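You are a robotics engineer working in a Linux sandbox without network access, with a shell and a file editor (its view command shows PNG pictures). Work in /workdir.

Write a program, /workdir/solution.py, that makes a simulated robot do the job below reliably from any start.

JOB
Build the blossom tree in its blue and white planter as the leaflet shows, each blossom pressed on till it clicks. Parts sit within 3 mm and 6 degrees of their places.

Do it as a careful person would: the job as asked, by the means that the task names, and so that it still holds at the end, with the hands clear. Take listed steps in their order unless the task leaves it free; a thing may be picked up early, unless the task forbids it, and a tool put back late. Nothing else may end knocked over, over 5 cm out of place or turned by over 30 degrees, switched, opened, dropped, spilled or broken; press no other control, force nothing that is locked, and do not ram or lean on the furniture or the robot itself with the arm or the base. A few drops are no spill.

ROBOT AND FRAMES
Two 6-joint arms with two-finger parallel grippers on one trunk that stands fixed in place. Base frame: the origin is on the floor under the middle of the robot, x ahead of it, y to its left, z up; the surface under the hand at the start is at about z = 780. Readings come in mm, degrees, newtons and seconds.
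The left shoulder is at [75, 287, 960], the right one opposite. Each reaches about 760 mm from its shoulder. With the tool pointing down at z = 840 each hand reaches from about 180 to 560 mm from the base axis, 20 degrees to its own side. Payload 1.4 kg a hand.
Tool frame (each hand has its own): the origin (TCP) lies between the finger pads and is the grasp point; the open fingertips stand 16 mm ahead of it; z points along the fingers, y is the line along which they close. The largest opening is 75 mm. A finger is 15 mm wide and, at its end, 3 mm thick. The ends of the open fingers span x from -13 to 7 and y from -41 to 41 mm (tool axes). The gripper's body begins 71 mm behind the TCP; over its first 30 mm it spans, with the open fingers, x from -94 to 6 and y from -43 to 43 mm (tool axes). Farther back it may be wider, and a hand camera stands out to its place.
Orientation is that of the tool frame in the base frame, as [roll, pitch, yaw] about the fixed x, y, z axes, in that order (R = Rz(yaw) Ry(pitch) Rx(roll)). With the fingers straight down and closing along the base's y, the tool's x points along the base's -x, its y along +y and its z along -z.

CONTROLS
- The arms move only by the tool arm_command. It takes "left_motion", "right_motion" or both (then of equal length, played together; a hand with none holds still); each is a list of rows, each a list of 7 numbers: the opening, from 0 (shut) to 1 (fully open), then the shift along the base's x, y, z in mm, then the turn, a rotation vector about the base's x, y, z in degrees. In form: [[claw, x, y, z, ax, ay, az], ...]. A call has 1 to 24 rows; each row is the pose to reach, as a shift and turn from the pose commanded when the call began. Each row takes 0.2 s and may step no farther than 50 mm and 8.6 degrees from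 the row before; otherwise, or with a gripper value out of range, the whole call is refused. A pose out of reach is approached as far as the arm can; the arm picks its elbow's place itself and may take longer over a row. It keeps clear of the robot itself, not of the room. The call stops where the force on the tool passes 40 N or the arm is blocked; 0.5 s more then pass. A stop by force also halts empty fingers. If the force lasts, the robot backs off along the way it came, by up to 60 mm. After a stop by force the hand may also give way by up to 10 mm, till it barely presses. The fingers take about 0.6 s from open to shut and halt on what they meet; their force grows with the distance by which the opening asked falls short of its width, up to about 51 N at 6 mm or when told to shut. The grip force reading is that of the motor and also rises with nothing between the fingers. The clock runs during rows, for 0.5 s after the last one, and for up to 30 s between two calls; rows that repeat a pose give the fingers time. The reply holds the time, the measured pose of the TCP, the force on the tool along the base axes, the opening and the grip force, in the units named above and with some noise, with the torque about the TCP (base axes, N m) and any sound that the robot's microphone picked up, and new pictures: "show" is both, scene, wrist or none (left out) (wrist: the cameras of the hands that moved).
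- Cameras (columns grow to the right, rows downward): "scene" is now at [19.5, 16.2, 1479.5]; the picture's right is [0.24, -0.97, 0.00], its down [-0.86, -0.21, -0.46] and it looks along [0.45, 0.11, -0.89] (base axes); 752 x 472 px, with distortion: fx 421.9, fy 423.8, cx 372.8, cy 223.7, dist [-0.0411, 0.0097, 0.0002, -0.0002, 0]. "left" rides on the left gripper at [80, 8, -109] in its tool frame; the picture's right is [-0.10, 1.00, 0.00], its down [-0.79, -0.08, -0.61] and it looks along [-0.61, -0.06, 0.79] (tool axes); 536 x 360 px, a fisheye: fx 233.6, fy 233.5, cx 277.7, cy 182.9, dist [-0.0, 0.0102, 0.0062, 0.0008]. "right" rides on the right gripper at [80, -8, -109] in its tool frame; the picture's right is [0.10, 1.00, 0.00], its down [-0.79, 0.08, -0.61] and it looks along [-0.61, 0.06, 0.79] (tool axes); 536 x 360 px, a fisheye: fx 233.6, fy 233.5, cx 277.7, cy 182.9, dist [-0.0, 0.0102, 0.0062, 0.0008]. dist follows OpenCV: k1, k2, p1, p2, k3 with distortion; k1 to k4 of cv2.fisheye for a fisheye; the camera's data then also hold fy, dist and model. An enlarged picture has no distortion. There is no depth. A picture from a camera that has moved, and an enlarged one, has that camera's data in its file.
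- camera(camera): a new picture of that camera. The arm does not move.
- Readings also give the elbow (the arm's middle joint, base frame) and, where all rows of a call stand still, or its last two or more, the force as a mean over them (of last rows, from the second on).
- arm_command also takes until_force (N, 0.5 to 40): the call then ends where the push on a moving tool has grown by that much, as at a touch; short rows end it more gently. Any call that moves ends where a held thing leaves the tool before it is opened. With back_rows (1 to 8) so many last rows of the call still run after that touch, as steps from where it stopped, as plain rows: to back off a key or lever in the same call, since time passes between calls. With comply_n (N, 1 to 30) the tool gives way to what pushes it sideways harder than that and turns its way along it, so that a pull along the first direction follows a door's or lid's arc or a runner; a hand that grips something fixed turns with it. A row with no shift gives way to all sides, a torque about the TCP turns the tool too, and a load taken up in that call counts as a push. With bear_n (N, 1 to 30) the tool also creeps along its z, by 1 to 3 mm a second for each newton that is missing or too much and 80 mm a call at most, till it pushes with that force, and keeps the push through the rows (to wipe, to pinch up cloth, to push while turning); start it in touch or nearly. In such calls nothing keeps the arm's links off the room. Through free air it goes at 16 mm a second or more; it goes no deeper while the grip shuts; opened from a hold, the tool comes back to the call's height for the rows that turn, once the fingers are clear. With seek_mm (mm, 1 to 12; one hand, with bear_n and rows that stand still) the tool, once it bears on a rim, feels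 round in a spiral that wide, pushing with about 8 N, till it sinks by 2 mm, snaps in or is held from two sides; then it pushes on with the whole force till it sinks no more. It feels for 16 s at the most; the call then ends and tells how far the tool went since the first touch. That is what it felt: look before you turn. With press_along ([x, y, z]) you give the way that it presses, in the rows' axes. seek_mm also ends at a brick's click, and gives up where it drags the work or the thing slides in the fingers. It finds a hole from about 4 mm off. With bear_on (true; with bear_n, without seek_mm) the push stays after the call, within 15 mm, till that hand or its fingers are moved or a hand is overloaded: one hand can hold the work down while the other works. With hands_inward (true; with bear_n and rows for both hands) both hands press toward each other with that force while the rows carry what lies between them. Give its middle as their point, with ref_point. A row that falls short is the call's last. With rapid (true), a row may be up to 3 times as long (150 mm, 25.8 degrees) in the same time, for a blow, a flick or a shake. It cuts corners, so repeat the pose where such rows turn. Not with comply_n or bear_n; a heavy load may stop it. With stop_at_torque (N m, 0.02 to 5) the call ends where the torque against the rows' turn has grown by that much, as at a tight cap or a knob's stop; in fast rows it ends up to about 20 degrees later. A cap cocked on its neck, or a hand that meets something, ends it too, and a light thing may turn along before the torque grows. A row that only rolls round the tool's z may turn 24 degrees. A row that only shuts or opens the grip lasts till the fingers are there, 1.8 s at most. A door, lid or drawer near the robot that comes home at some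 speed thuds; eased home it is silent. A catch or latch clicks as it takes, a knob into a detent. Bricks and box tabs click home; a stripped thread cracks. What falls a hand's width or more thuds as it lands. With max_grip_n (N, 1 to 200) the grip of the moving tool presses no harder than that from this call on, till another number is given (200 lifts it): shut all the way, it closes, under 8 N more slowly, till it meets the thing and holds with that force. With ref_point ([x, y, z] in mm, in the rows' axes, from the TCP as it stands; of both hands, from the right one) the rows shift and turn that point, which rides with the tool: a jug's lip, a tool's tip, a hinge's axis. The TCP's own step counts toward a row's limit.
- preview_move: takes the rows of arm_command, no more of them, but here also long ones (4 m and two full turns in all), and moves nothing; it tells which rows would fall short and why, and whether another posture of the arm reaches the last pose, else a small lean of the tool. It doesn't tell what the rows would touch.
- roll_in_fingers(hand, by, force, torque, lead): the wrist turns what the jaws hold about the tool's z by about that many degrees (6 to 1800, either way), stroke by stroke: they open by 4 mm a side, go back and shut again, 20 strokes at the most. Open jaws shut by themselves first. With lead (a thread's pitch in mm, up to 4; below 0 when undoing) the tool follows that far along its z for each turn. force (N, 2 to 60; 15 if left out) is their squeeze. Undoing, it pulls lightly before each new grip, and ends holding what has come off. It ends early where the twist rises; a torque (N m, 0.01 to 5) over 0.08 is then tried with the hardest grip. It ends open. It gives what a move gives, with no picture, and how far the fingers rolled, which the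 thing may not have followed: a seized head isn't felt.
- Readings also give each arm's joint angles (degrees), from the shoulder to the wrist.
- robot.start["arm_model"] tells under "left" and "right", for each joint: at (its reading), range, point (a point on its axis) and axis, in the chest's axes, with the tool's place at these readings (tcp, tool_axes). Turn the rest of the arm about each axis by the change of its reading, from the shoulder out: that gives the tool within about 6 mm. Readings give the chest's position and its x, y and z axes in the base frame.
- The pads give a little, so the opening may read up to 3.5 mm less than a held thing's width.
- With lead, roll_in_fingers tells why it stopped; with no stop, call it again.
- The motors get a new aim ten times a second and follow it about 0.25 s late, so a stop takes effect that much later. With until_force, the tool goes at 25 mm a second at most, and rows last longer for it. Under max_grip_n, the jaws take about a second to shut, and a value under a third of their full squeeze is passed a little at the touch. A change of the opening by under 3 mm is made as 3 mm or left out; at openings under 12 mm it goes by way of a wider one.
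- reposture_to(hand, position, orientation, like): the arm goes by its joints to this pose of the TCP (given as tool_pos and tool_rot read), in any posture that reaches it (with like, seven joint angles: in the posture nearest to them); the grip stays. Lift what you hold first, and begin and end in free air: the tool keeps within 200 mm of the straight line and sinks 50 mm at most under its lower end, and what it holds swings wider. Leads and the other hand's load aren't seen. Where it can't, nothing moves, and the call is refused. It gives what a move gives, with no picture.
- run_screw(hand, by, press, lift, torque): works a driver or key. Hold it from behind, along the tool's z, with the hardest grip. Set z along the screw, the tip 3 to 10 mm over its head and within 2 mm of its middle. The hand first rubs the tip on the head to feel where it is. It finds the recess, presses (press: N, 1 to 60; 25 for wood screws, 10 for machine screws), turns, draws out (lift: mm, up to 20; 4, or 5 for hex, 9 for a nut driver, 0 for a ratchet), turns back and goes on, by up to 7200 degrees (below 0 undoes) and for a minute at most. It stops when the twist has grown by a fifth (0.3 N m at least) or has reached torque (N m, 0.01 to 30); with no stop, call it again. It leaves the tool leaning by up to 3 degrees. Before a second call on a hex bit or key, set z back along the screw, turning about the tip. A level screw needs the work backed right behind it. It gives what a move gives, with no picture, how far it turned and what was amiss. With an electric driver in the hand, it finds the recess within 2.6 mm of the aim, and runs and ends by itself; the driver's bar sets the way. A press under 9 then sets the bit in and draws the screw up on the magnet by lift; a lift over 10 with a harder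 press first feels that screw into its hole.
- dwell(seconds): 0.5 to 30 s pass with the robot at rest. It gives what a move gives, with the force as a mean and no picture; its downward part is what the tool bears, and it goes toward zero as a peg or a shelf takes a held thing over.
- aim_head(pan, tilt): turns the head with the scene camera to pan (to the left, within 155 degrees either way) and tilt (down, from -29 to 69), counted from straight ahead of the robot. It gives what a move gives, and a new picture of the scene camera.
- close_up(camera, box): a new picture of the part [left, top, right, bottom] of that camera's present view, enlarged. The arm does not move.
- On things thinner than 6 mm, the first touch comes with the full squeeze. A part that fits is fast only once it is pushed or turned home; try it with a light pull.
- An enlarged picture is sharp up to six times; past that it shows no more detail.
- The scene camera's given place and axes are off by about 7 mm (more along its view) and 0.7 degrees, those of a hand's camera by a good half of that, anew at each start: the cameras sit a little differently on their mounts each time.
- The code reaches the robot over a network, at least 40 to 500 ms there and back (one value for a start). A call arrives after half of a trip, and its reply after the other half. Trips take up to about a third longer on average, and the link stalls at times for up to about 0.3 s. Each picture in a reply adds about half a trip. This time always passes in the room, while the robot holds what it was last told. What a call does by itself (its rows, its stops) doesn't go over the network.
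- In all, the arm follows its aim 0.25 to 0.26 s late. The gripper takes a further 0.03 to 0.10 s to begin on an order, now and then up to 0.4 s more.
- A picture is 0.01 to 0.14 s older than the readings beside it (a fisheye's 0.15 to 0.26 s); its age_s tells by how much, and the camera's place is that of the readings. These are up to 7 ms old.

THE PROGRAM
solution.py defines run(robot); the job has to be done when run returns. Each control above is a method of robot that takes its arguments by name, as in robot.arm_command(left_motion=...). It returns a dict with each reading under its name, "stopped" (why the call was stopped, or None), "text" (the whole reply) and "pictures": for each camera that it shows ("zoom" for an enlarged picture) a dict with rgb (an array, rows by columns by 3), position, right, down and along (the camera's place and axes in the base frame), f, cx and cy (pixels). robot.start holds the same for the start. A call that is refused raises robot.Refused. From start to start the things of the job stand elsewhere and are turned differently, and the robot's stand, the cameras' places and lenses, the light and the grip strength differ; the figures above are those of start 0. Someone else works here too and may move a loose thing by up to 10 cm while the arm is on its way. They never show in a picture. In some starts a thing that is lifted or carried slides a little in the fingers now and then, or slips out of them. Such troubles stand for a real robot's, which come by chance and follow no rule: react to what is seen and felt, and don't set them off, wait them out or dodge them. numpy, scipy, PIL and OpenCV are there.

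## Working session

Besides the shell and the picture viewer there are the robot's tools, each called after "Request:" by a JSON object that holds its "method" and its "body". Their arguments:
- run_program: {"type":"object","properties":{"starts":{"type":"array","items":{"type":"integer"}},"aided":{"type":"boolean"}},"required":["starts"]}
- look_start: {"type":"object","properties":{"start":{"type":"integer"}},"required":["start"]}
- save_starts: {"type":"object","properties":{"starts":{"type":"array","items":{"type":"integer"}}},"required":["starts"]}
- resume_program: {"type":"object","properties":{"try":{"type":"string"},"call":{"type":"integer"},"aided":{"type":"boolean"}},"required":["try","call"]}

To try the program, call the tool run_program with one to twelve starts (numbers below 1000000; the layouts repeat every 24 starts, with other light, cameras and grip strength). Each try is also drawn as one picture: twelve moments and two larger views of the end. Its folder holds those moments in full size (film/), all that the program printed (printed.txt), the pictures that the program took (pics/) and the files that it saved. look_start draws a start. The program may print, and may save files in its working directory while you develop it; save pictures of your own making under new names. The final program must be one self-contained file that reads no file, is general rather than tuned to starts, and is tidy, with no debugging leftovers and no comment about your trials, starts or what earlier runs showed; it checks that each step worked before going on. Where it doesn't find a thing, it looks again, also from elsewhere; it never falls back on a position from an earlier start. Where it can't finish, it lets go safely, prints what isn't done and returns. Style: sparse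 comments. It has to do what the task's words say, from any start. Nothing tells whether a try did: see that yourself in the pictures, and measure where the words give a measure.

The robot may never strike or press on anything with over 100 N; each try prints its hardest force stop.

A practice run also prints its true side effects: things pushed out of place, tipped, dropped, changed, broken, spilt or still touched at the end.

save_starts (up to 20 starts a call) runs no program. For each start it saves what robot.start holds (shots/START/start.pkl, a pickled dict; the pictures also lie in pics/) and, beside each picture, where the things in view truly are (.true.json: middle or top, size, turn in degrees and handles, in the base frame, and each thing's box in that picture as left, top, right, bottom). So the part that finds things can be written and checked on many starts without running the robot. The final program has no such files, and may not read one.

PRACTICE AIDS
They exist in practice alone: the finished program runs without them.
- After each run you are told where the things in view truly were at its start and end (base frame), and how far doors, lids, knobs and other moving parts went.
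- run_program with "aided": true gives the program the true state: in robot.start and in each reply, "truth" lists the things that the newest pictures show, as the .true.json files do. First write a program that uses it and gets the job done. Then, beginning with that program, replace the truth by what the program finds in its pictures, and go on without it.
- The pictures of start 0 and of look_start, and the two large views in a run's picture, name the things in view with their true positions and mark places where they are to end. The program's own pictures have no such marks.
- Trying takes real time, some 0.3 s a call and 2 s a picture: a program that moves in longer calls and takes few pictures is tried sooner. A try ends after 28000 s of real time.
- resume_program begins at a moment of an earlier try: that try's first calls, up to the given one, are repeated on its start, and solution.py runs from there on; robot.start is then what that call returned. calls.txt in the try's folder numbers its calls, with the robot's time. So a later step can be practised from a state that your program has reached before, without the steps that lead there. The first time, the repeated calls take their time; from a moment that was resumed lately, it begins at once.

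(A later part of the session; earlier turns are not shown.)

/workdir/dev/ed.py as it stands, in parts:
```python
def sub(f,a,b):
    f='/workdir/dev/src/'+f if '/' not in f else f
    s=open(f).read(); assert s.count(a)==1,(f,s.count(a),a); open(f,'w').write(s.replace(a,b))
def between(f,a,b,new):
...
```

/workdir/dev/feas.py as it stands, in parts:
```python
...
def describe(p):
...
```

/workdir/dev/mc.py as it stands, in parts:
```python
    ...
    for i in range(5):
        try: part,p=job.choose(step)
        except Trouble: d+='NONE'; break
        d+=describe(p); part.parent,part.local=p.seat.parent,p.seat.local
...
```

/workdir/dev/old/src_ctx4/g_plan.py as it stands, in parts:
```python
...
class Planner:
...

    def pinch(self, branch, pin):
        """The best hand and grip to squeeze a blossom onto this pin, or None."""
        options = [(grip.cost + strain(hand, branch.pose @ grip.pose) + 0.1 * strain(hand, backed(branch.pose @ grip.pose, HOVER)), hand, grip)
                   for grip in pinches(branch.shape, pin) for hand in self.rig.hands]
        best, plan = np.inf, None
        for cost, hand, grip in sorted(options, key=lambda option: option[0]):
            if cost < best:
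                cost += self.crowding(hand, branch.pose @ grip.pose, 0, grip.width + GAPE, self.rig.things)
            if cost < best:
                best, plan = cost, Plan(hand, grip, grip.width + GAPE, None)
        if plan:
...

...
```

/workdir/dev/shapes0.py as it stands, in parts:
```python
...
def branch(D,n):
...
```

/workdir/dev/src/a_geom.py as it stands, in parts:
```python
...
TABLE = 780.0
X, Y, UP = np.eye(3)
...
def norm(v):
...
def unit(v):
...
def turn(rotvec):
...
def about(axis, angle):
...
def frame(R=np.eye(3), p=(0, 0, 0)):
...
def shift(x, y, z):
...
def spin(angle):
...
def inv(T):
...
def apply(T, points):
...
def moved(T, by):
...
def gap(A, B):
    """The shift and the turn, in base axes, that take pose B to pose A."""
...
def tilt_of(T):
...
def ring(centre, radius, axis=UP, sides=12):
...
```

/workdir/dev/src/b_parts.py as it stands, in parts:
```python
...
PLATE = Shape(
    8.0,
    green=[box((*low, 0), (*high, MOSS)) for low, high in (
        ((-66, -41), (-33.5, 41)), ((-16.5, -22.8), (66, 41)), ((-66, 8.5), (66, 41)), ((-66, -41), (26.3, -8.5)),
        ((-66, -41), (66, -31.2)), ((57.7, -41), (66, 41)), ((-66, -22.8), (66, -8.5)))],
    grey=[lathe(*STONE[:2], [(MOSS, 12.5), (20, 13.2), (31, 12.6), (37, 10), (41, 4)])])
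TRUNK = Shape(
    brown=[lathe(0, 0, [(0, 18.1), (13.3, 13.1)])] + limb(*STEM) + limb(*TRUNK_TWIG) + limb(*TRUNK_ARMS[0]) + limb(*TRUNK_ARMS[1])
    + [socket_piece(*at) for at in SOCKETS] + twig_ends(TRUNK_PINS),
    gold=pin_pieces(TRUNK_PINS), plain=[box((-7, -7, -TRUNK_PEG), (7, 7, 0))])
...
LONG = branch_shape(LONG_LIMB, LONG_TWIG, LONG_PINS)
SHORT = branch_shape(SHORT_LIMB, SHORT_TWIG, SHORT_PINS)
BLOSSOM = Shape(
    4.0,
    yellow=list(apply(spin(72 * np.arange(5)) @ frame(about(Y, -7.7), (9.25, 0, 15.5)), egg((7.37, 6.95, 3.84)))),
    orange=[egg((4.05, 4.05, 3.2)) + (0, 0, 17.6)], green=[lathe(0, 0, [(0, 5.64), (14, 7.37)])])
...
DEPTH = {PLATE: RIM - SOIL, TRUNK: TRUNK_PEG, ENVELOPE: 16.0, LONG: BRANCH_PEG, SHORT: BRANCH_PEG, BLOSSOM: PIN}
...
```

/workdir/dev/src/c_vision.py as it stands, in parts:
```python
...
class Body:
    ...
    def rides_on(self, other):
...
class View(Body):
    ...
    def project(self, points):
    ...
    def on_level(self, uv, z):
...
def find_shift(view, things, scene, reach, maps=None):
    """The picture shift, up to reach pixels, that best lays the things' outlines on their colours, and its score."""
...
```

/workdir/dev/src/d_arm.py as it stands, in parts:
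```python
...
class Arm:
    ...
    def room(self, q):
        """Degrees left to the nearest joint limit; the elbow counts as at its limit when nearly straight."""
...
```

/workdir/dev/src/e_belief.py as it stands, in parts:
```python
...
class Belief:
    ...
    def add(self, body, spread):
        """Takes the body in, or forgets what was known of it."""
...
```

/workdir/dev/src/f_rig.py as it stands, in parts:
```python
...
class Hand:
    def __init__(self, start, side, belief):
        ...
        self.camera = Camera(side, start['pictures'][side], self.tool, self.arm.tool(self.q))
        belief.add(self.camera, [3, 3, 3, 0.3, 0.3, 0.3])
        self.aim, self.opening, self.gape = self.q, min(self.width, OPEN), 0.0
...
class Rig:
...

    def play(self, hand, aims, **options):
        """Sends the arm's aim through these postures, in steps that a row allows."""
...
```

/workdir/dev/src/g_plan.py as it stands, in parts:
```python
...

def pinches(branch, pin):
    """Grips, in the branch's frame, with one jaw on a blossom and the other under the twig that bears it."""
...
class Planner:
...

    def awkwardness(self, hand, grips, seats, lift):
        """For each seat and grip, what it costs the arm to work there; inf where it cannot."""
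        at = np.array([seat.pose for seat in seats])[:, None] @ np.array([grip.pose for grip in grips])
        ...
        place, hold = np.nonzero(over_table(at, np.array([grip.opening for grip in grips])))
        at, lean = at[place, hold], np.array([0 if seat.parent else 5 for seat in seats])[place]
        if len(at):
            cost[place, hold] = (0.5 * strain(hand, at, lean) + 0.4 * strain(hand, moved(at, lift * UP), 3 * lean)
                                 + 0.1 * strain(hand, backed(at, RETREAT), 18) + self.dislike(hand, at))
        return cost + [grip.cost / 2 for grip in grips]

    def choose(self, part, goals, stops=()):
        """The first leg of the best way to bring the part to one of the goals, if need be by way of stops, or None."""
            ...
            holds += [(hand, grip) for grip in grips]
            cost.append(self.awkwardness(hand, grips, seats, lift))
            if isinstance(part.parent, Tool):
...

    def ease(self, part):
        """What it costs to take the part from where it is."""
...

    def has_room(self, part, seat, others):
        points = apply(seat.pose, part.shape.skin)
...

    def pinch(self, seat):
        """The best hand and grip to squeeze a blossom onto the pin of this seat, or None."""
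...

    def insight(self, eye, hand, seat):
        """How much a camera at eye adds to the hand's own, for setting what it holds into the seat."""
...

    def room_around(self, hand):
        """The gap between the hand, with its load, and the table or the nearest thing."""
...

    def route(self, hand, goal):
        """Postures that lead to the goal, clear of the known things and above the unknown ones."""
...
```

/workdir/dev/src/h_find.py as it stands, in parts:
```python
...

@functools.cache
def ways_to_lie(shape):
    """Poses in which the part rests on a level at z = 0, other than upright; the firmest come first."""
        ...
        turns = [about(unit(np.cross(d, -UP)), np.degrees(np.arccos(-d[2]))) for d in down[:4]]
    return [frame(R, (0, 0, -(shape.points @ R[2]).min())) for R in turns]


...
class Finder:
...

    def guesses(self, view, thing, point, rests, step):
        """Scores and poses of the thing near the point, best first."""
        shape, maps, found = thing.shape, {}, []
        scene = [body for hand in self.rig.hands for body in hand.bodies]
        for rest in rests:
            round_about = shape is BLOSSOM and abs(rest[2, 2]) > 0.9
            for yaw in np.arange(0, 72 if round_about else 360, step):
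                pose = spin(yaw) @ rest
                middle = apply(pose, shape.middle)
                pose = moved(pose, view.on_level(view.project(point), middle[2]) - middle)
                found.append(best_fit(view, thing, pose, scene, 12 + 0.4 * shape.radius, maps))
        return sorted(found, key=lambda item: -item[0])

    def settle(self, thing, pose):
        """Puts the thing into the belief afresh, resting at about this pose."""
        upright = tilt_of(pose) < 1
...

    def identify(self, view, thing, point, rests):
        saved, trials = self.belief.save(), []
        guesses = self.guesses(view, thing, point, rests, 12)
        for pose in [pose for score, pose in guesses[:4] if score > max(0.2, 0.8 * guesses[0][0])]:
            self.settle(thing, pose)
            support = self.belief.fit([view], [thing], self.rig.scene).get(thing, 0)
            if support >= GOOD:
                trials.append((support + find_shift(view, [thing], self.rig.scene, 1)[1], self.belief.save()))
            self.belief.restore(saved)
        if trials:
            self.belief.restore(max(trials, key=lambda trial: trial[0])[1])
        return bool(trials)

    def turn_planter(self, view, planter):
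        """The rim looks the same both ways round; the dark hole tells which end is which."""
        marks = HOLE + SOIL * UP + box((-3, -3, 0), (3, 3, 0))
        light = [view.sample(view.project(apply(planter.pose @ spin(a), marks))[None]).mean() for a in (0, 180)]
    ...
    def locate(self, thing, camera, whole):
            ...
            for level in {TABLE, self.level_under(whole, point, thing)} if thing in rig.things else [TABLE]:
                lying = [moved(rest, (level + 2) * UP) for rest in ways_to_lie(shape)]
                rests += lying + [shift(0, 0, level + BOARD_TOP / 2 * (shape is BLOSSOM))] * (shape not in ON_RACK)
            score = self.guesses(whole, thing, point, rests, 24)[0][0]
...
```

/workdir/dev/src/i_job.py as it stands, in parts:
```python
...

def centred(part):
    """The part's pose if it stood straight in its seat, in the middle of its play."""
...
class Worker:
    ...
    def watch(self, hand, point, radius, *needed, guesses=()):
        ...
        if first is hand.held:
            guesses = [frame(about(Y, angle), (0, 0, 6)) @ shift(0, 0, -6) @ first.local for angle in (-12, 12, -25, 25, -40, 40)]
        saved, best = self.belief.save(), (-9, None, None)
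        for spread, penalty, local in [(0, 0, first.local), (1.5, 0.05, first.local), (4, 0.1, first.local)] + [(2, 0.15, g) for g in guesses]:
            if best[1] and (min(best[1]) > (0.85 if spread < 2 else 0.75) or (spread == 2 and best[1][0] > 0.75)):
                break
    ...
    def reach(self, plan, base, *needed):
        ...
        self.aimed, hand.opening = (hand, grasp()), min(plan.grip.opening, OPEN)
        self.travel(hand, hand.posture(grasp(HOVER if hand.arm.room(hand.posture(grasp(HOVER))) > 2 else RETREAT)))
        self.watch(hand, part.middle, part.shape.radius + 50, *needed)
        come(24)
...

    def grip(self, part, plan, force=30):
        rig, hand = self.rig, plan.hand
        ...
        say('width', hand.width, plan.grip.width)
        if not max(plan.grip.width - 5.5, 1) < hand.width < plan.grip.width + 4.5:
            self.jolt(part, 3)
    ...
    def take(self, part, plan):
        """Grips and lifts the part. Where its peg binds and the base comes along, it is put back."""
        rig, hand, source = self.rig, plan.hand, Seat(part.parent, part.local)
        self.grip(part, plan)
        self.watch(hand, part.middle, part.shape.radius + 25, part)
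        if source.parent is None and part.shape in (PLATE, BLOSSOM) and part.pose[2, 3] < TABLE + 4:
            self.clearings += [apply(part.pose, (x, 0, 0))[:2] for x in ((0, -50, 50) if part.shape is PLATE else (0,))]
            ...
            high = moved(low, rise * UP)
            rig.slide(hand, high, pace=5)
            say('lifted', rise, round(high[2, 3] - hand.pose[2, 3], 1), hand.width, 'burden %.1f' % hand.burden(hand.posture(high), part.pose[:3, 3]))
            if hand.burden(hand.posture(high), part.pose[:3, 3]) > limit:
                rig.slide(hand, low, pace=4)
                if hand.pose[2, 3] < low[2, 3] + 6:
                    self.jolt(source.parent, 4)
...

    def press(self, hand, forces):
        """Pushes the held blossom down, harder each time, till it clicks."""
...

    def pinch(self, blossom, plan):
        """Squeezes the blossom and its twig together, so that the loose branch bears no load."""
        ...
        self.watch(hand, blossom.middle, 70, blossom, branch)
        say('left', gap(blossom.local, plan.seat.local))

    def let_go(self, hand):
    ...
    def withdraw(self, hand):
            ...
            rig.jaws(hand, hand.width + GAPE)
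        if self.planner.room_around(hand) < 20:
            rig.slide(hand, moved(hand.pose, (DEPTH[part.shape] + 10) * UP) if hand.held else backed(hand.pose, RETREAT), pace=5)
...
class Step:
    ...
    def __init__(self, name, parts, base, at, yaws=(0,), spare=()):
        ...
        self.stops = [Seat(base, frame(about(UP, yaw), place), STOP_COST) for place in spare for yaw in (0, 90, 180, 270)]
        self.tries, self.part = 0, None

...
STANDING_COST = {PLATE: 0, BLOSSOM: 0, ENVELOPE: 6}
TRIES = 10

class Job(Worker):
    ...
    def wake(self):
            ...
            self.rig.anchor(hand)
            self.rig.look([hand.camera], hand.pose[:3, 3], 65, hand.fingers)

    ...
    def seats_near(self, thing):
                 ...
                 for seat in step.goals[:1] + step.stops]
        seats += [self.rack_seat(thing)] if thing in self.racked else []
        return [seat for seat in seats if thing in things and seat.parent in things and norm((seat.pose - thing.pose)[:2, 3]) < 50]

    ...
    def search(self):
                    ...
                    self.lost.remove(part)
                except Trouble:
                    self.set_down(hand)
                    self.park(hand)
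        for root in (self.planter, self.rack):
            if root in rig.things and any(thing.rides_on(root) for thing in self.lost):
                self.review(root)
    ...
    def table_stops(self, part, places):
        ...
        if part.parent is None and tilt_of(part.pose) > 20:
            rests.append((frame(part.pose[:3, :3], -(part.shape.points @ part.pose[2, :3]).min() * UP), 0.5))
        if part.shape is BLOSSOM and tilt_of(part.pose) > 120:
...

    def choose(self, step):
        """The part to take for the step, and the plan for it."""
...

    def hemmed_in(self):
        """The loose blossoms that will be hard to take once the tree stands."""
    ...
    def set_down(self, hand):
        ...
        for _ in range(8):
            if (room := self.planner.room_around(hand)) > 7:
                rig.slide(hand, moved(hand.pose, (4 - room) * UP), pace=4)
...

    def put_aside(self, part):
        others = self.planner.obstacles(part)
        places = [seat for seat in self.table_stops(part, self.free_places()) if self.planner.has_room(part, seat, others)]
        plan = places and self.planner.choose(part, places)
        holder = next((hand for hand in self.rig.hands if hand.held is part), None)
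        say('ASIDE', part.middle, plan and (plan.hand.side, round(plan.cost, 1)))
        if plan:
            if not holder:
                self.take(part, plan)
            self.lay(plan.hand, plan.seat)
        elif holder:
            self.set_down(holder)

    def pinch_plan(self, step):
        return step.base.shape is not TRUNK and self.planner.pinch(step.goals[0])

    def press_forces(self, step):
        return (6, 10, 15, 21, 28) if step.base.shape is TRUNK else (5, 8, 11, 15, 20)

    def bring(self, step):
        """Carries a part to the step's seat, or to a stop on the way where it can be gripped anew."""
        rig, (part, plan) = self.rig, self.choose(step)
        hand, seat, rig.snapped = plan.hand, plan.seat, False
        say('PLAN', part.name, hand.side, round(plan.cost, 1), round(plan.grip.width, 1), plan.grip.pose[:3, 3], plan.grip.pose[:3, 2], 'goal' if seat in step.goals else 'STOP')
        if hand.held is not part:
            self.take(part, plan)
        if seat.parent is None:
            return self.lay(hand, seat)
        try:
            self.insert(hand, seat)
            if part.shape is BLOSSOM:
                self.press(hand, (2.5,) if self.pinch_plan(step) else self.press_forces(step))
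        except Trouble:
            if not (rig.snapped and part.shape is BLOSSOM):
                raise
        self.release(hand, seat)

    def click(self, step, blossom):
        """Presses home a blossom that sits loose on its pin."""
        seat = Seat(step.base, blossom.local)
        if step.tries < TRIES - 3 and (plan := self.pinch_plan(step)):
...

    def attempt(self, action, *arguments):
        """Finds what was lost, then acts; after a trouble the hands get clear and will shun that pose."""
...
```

```bash
cd /workdir/dev; cp -r src old/src_ctx9; cat > /tmp/e.py <<'E'
import sys; sys.path.insert(0,'/workdir/dev')
from ed import *
# camera calibration
sub('f_rig.py','belief.add(self.camera, [3, 3, 3, 0.3, 0.3, 0.3])','belief.add(self.camera, [3, 3, 5, 0.3, 0.3, 0.3])')
sub('f_rig.py','''    def play(self, hand, aims, **options):''','''    def calibrate(self, hand):
        """Finds where the hand's camera sits on its mount, from how it sees the fingers."""
        view, saved, trials = self.zoom(hand.camera, hand.pose[:3, 3], 65), self.belief.save(), []
        for offset in itertools.product((-2, 2), (-3, 3), (-7, 0, 7)):
            hand.camera.local = hand.camera.nominal @ shift(*offset)
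            support = self.belief.refine([(view, finger) for finger in hand.fingers], self.scene)
            trials.append((sum(support.values()), self.belief.save()))
            self.belief.restore(saved)
        support, state = max(trials, key=lambda trial: trial[0])
        self.belief.restore(state if support > 2.5 * POOR else saved)
        say('CAMERA', round(support, 2), (inv(hand.camera.nominal) @ hand.camera.local)[:3, 3])

    def play(self, hand, aims, **options):''')
sub('i_job.py','self.rig.look([hand.camera], hand.pose[:3, 3], 65, hand.fingers)','self.rig.calibrate(hand)')
# finding
between('h_find.py','''    def guesses(self, view''','''    def settle(''','''    def guesses(self, view, thing, point, rests, step):
        """Scores and poses of the thing near the point, the best few for each way to rest, best first."""
        shape, maps, found = thing.shape, {}, []
        scene = [body for hand in self.rig.hands for body in hand.bodies]
        for rest in rests:
            fits = []
            for yaw in np.arange(0, 72 if shape is BLOSSOM and abs(rest[2, 2]) > 0.9 else 360, step):
                pose = spin(yaw) @ rest
                middle = apply(pose, shape.middle)
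                pose = moved(pose, view.on_level(view.project(point), middle[2]) - middle)
                fits.append(best_fit(view, thing, pose, scene, 12 + 0.4 * shape.radius, maps))
            found += sorted(fits, key=lambda item: -item[0])[:3]
        return sorted(found, key=lambda item: -item[0])

''')
between('h_find.py','''    def identify(self''','''    def turn_planter(''','''    def identify(self, view, thing, point, rests):
        """Fits the thing to the picture near the point, in a pose that neither floats nor sinks."""
        saved, trials = self.belief.save(), []
        guesses = self.guesses(view, thing, point, rests, 12)
        for score, pose in guesses:
            if score > max(0.2, (0.8 if trials else 0.5) * guesses[0][0]) and len(trials) < 4:
                self.settle(thing, pose)
                support = self.belief.fit([view], [thing], self.rig.scene).get(thing, 0)
                if support >= GOOD and abs(bottom(thing.shape, thing.pose) - bottom(thing.shape, pose)) < 10:
                    trials.append((support + find_shift(view, [thing], self.rig.scene, 1)[1], self.belief.save()))
                self.belief.restore(saved)
        if trials:
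            self.belief.restore(max(trials, key=lambda trial: trial[0])[1])
        return bool(trials)

''')
sub('h_find.py','''    return [frame(R, (0, 0, -(shape.points @ R[2]).min())) for R in turns]
''','''    return [frame(R, -bottom(shape, frame(R)) * UP) for R in turns]


def cocked(local):
    """Poses of a blossom that has tipped on the end of its pin."""
    return [frame(about(axis, 22) @ local[:3, :3], local[:3, 3] + 3 * UP) for axis in ring(0, 1, sides=6)]
''')
sub('h_find.py','''@functools.cache
def ways_to_lie''','''def bottom(shape, pose):
    return apply(pose, shape.points)[:, 2].min()


@functools.cache
def ways_to_lie''')
sub('h_find.py','''                lying = [moved(rest, (level + 2) * UP) for rest in ways_to_lie(shape)]
''','''                lying = [moved(rest, (level + 2) * UP) for rest in ways_to_lie(shape) if shape is not PLATE or thing in rig.things]
''')
sub('i_job.py','-(part.shape.points @ part.pose[2, :3]).min() * UP), 0.5))','-bottom(part.shape, frame(part.pose[:3, :3])) * UP), 0.5))')
sub('i_job.py','''        seats += [self.rack_seat(thing)] if thing in self.racked else []
''','''        if thing.shape is BLOSSOM:
            seats += [Seat(seat.parent, local) for seat in seats for local in cocked(seat.local)]
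        seats += [self.rack_seat(thing)] if thing in self.racked else []
''')
sub('i_job.py','''for angle in (-12, 12, -25, 25, -40, 40)]
''','''for angle in (-12, 12, -25, 25, -40, 40)]
        elif first.shape is BLOSSOM and first.parent:
            guesses = [*guesses, *cocked(first.local)]
''')
# planner
sub('g_plan.py','''def pinches(branch, pin):''','''def rough_grips(part):
    """Grips from any side on a blossom on the table, in which it may turn."""
    if part.shape is not BLOSSOM:
        return []
    grips = grips_across(part.middle, UP, 33, np.arange(0, 360, 15), np.arange(-60, 61, 10), depth=8)
    return [Grip(inv(part.pose) @ backed(grip.pose @ frame(about(X, lean)), abs(lean) / 3), 33, 2 + abs(lean) / 10, gape)
            for grip in grips for lean, gape in ((0, GAPE), (0, 9), (-17, 9), (17, 9))]


def pinches(branch, pin):''')
sub('g_plan.py','''    def awkwardness(self, hand, grips, seats, lift):
        """For each seat and grip, what it costs the arm to work there; inf where it cannot."""''','''    def awkwardness(self, hand, grips, seats, lift, slant=np.zeros(3)):
        """For each seat and grip, what it costs the arm to work there; jaws should close along a slanted push."""''')
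sub('g_plan.py','''        at, lean = at[place, hold], np.array([0 if seat.parent else 5 for seat in seats])[place]
        if len(at):
            cost[place, hold] = (0.5 * strain(hand, at, lean) + 0.4 * strain(hand, moved(at, lift * UP), 3 * lean)
                                 + 0.1 * strain(hand, backed(at, RETREAT), 18) + self.dislike(hand, at))
''','''        at, loose = at[place, hold], np.array([seat.parent is None for seat in seats])[place]
        if len(at):
            dislike = self.dislike(hand, at)
            cost[place, hold] = (0.5 * strain(hand, at, 5 * loose) + 0.4 * strain(hand, moved(at, lift * UP), 15 * loose)
                                 + 0.1 * strain(hand, backed(at, RETREAT), 18) + np.where(loose & (dislike > 2), np.inf, dislike)
                                 + 4 * ~loose * norm(np.cross(at[:, :3, 1], slant)))
''')
sub('g_plan.py','def choose(self, part, goals, stops=()):','def choose(self, part, goals, stops=(), slant=np.zeros(3)):')
sub('g_plan.py','cost.append(self.awkwardness(hand, grips, seats, lift))','cost.append(self.awkwardness(hand, grips, seats, lift, slant))')
between('g_plan.py','''    def ease(self, part):''','''    def has_room(''','''    def cheapest(self, options, seat, lift, obstacles):
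        """The best of the options (cost, hand, grip in the seat's frame) that leave the gripper room, or None."""
        plan = None
        for cost, hand, grip in sorted(options, key=lambda option: option[0]):
            best = plan.cost if plan else np.inf
            if cost < best:
                cost += self.crowding(hand, seat.pose @ grip.pose, lift, grip.opening, obstacles)
            if cost < best:
                plan = Plan(hand, grip, seat, cost)
        return plan

    def pick(self, part, grips, lift):
        """The best way to take a part from the table, whatever is to follow, or None."""
        seat = Seat(None, part.pose)
        options = [(cost, hand, grip) for hand in self.rig.hands
                   for cost, grip in zip(self.awkwardness(hand, grips, [seat], lift)[0], grips)]
        return self.cheapest(options, seat, lift, self.obstacles(part))

    def ease(self, part):
        plan = self.pick(part, grips_of(part.shape), DEPTH[part.shape] + LIFT)
        return plan.cost if plan else np.inf

''')
between('g_plan.py','''    def pinch(self, seat):''','''    def insight(''','''    def pinch(self, branch, pin):
        """The best way to squeeze a blossom onto this pin of a branch, or None."""
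        options = []
        for grip, hand in itertools.product(pinches(branch.shape, pin), self.rig.hands):
            pose = branch.pose @ grip.pose
            cost = strain(hand, pose) + 0.1 * strain(hand, backed(pose, RETREAT), 18) + self.dislike(hand, pose)
            options.append((grip.cost + cost, hand, grip))
        return self.cheapest(options, Seat(branch, np.eye(4)), 0, self.obstacles())

''')
between('g_plan.py','''    def room_around(self, hand):''','''    def route(''','''    def room_around(self, hand, q):
        """The gap between the hand in this posture, with its load, and the table or the nearest thing."""
        load = [thing for thing in self.rig.things if thing.rides_on(hand.tool)]
        points = self.swept(hand, q[None], max(hand.width, hand.opening), load)
        return self.clearance(hand, q[None], points, self.obstacles(hand.tool), min(50, points[..., 2].min() - TABLE))

''')
sub('i_job.py','if self.planner.room_around(hand) < 20:','if self.planner.room_around(hand, hand.q) < 20:')
sub('i_job.py','(room := self.planner.room_around(hand)) > 7','(room := self.planner.room_around(hand, hand.q)) > 7')
sub('i_job.py','''        self.travel(hand, hand.posture(grasp(HOVER if hand.arm.room(hand.posture(grasp(HOVER))) > 2 else RETREAT)))
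''','''        q = hand.posture(grasp(HOVER))
        self.travel(hand, q if hand.arm.room(q) > 2 and self.planner.room_around(hand, q) > 8 else hand.posture(grasp(RETREAT)))
''')
sub('i_job.py','if not max(plan.grip.width - 5.5, 1) < hand.width','if not np.clip(plan.grip.width - 5.5, 1, 10) < hand.width')
sub('i_job.py','def grip(self, part, plan, force=30):','def grip(self, part, plan, force=SQUEEZE):')
sub('i_job.py','''def centred(part):''','''SQUEEZE = 30


def centred(part):''')
sub('i_job.py','''        """Grips and lifts the part. Where its peg binds and the base comes along, it is put back."""''','''        """Grips and lifts the part, lightly till its peg is out. Where that binds and the base comes along, it is put back."""''')
sub('i_job.py','''        self.grip(part, plan)
        self.watch(hand, part.middle, part.shape.radius + 25, part)
        if source''','''        self.grip(part, plan, 10 if source.parent else SQUEEZE)
        self.watch(hand, part.middle, part.shape.radius + 25, part)
        if source''')
sub('i_job.py','''                rig.slide(hand, high, pace=5)
        self.jolt(part, 1)
''','''                rig.slide(hand, high, pace=5)
        if source.parent:
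            rig.jaws(hand, 0, max_grip_n=SQUEEZE)
        self.jolt(part, 1)
''')
between('i_job.py','''    def press(self, hand, forces):''','''    def pinch(self, blossom''','''    def press(self, hand, forces, slant=np.zeros(3)):
        """Pushes the held blossom down, harder each time, till it clicks; a push from the side keeps it over its place."""
        rig, start, counter = self.rig, hand.pose, np.zeros(3)
        for force in forces:
            drift = (hand.pose - start)[:3, 3] * (1, 1, 0)
            if not rig.snapped and norm(drift) < 9:
                counter = counter - 1.4 * norm(slant) * drift
                rig.push(hand, hand.held.pose[:3, 3], force * (slant - UP) + counter)
                say('press', force, hand.force, (hand.pose - start)[:3, 3], slant)
        if norm((hand.pose - start)[:3, 3]) > 8:
            rig.slide(hand, moved(start, -3 * UP), pace=3)
        rig.relax(hand)

''')
sub('i_job.py',"        say('left', gap(blossom.local, plan.seat.local))\n","        say('left', blossom.local[:3, 3], tilt_of(blossom.local))\n")
# job
sub('i_job.py','self.tries, self.part = 0, None','self.tries, self.pinches, self.part = 0, 0, None')
sub('i_job.py','TRIES = 10','TRIES = 16')
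between('i_job.py','''    def choose(self, step):''','''    def hemmed_in(''','''    def candidates(self, step):
        """The parts to go on with: one that is in a hand or on the step's base, else all that are at hand."""
        loose = self.available(step)
        return [part for part in loose if isinstance(part.parent, Tool) or part.parent is step.base] or loose

    def choose(self, step):
        """The part to take for the step and the plan for it, or None."""
        best, slant = None, self.slant(step)
        for by_stops in (False, True):
            for part in self.candidates(step) if best is None or best[1].cost > 4.5 else ():
                places = self.free_places() + [part.middle[:2]] * (part.parent is None)
                stops = step.stops + self.table_stops(part, places) if by_stops else ()
                plan = self.planner.choose(part, step.goals, stops, slant)
                if plan and (best is None or plan.cost < best[1].cost):
                    best = part, plan
        return best

    def dislodge(self, part):
        """Gets a part that no plan suits to a free place, in any grip. Tells whether there was one."""
        hand = next((hand for hand in self.rig.hands if hand.held is part), None)
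        if not hand and part.parent is None and (plan := self.planner.pick(part, grips_of(part.shape) + rough_grips(part), 0)):
            hand = plan.hand
            say('DISLODGE', part.name, part.middle, hand.side, round(plan.cost, 1), plan.grip.width, (part.pose @ plan.grip.pose)[:3, 2])
            self.grip(part, plan)
            self.rig.slide(hand, backed(hand.pose, RETREAT), pace=5)
        if hand:
            self.set_down(hand)
        return bool(hand)

''')
between('i_job.py','''    def put_aside(self, part):''','''    def attempt(''','''    def put_aside(self, part):
        others = self.planner.obstacles(part)
        places = [seat for seat in self.table_stops(part, self.free_places()) if self.planner.has_room(part, seat, others)]
        plan = places and self.planner.choose(part, places)
        say('ASIDE', part.middle, plan and (plan.hand.side, round(plan.cost, 1)))
        if not plan:
            self.dislodge(part)
            return
        if plan.hand.held is not part:
            self.take(part, plan)
        self.lay(plan.hand, plan.seat)

    def pinch_plan(self, step):
        if step.base.shape in (LONG, SHORT) and step.pinches < 4:
            return self.planner.pinch(step.base, step.goals[0].local[:3, 3])
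        return None

    def slant(self, step):
        """The sideways share of a push on a branch's pin, toward the trunk, so that the tree does not lean away."""
        if step.base.shape not in (LONG, SHORT) or self.pinch_plan(step):
            return np.zeros(3)
        return 0.35 * unit((step.base.parent.pose - step.goals[0].pose)[:3, 3] * (1, 1, 0))

    def press_home(self, hand, step):
        self.press(hand, (6, 10, 15, 21, 28) if step.base.shape is TRUNK else (3, 5, 7, 9, 12, 15, 19), self.slant(step))

    def carry(self, step, part, plan):
        """Takes the part to the step's seat, or to a stop on the way where it can be gripped anew."""
        rig, hand, seat = self.rig, plan.hand, plan.seat
        say('PLAN', part.name, hand.side, round(plan.cost, 1), round(plan.grip.width, 1), plan.grip.pose[:3, 3], plan.grip.pose[:3, 2], 'goal' if seat in step.goals else 'STOP')
        if hand.held is not part:
            self.take(part, plan)
        if seat.parent is None:
            self.lay(hand, seat)
            return
        rig.snapped = False
        try:
            self.insert(hand, seat)
            if self.pinch_plan(step):
                self.press(hand, [2.5])
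            elif part.shape is BLOSSOM:
                self.press_home(hand, step)
        except Trouble:
            if not (rig.snapped and part.shape is BLOSSOM):
                raise
        self.release(hand, seat)

    def bring(self, step):
        """Moves a part for the step, if need be through the space behind the work where other things may stand."""
        for self.planner.leeway in (0, 60):
            if best := self.choose(step):
                self.carry(step, *best)
                return
            if any(map(self.dislodge, self.candidates(step))):
                return
        self.miss(*self.candidates(step))
        raise Trouble(f'there is no way to grip the {step.parts[0].name}')

    def click(self, step, blossom):
        """Presses home a blossom that sits loose on its pin."""
        seat = Seat(step.base, blossom.local)
        if plan := self.pinch_plan(step):
            step.pinches += 1
            self.pinch(blossom, plan)
        elif plan := self.planner.choose(blossom, [seat], slant=self.slant(step)):
            self.grip(blossom, plan)
            with contextlib.suppress(Trouble):
                self.press_home(plan.hand, step)
            self.release(plan.hand, seat)
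        if blossom not in self.fast:
            step.pinches %= 4
            raise Trouble(f'the {step.name} does not click')

    def advance(self, step):
        """Brings the step one move nearer to its end."""
        step.part, self.planner.leeway = None, 0
        begun = any(part.parent is step.base for part in self.available(step))
        held = [hand.held for hand in self.rig.hands if hand.held and (begun or hand.held not in step.parts)]
        part = self.occupant(step)
        if part and part.shape is not BLOSSOM and not step.holds(part):
            self.jolt(part, 2)
            self.review(self.planter)
        if held:
            self.put_aside(held[0])
        elif step.base in self.lost or not (part or self.available(step)):
            self.scout(next((thing for thing in self.lost if thing in (step.base, *step.parts)), step.parts[0]))
        elif part and part.shape is BLOSSOM:
            self.note_click(part)
            if part not in self.fast:
                self.click(step, part)
            step.close(part)
            self.belief.assume(part, step.base, part.rest, [0.3, 0.3, 0.3, 1, 1, 5])
        elif part and step.holds(part):
            step.close(part)
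            if part.shape is TRUNK:
                self.fast.append(self.steps[0].part)
        else:
            self.bring(step)

''')
sub('i_job.py','''            step.pinches %= 4
''','')
sub('i_job.py','step.pinches < 4:','step.tries % 8 < 6:')
sub('i_job.py','''            step.pinches += 1
''','')
sub('i_job.py','self.tries, self.pinches, self.part = 0, 0, None','self.tries, self.part = 0, None')
E
python3 /tmp/e.py; sed -i 's/try: part,p=job.choose(step)/try: part,p=job.choose(step) or (_ for _ in ()).throw(Trouble())/' feas.py mc.py
python3 - <<'E'
s=open('/workdir/dev/mc.py').read()
s=s.replace("except Trouble: d+='NONE'; break","""except Trouble:
            for P.leeway in (0,60):
                p=P.pick(part,grips_of(part.shape)+rough_grips(part),0); d+='DIS%d:%s '%(P.leeway,p and describe(p))
                if p: break
            break""")
open('/workdir/dev/mc.py','w').write(s)
E
./mk2.sh x0.py; (timeout 400 python3 mc.py lie 22 1 > /tmp/m1.txt 2>&1 & timeout 400 python3 mc.py lie 22 2 > /tmp/m2.txt 2>&1; wait); cat /tmp/m1.txt /tmp/m2.txt | grep -E 'DIS|Err|line'; cat /tmp/m1.txt /tmp/m2.txt | wc -l
```

```text
lie 11 (551,3,791) DIS0:r4.4 w33 t54  5s
lie  6 (472,-121,791) DIS0:None DIS60:r2.3 w33 t55  8s
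lie 19 (346,-4,791) DIS0:r3.4 w33 t74  9s
lie 17 (508,-162,791) DIS0:r2.9 w33 t92  4s
lie 18 (410,-203,791) DIS0:r2.3 w33 t92  5s
lie  6 (483,-15,791) DIS0:None DIS60:None  10s
lie 12 (467,-208,791) DIS0:r2.9 w33 t55  5s
lie 13 (527,-192,791) DIS0:r3.6 w33 t79  4s
lie  4 (333,-94,791) DIS0:r2.3 w33 t67  6s
lie 16 (460,-173,791) DIS0:r2.2 w33 t38  3s
lie 21 (548,-168,791) DIS0:r2.3 w33 t73  3s
lie 12 (485,-111,791) DIS0:None DIS60:r4.4 w31 t75  9s
lie 19 (432,-137,791) DIS0:r2.3 w33 t74  4s
lie 21 (588,-17,791) DIS0:None DIS60:None  4s
lie 10 (477,-83,791) DIS0:None DIS60:r3.4 w33 t72  10s
lie 10 (573,-163,791) DIS0:r2.3 w33 t73  3s
lie 16 (500,82,791) DIS0:None DIS60:l3.5 w33 t30  8s
lie 21 (497,-126,791) DIS0:r2.0 w33 t76  3s
lie 11 (638,-82,791) DIS0:r2.4 w33 t79  2s
lie 17 (446,124,791) DIS0:None DIS60:l2.5 w31 t45  9s
lie 18 (538,-42,791) DIS0:None DIS60:l4.6 w33 t38  7s
44
```

```bash
cd /workdir/dev; ls; wc -l src/*; cat ff.sh
```

```text
ba.py
cam.py
dv.py
dv2.py
e1.py
e2.py
e3.py
e4.py
e5.py
e6.py
e7.py
ed.py
feas.py
ff.sh
fit1.pkl
fit2.pkl
fit5.pkl
fitf.pkl
kin.py
leaf.png
leaf.py
lg.sh
lib0.py
m.png
m1.png
mc.py
mk.sh
mk2.sh
mont.py
old
ov.py
p1.py
p2.py
p3.py
p4.py
p5.py
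p6.py
p7.py
pics.pkl
rect.py
rg.sh
shapes0.py
src
st.py
t1.py
t2.py
t3.py
t4.py
t5.py
t6.py
t7.py
t8.py
t9.py
tr.py
u1.py
u2.py
u3.py
u4.py
u5.py
u6.py
u7.py
u8.py
u9.py
v1.py
w1.py
w2.py
w3.py
w4.py
x0.py
x1.py
x2.py
x3.py
x4.py
x5.py
x6.py
x7.py
x8.py
y1.py
y2.py
y3.py
y4.py
y5.py
y6.py
z1.py
z2.py
z3.py
z4.py
z5.py
z6.py
z7.py
   188 src/a_geom.py
    91 src/b_parts.py
   244 src/c_vision.py
    67 src/d_arm.py
   157 src/e_belief.py
   262 src/f_rig.py
   384 src/g_plan.py
   208 src/h_find.py
   699 src/i_job.py
   108 src/z_dev.py
  2408 total
cd /workdir/dev; (python3 feas.py 0 2 4 6 8 10 12 14 16 18 20 22 > /tmp/f1.txt 2>&1 & python3 feas.py 1 3 5 7 9 11 13 15 17 19 21 23 > /tmp/f2.txt 2>&1; wait); cat /tmp/f1.txt /tmp/f2.txt | sort -n
```

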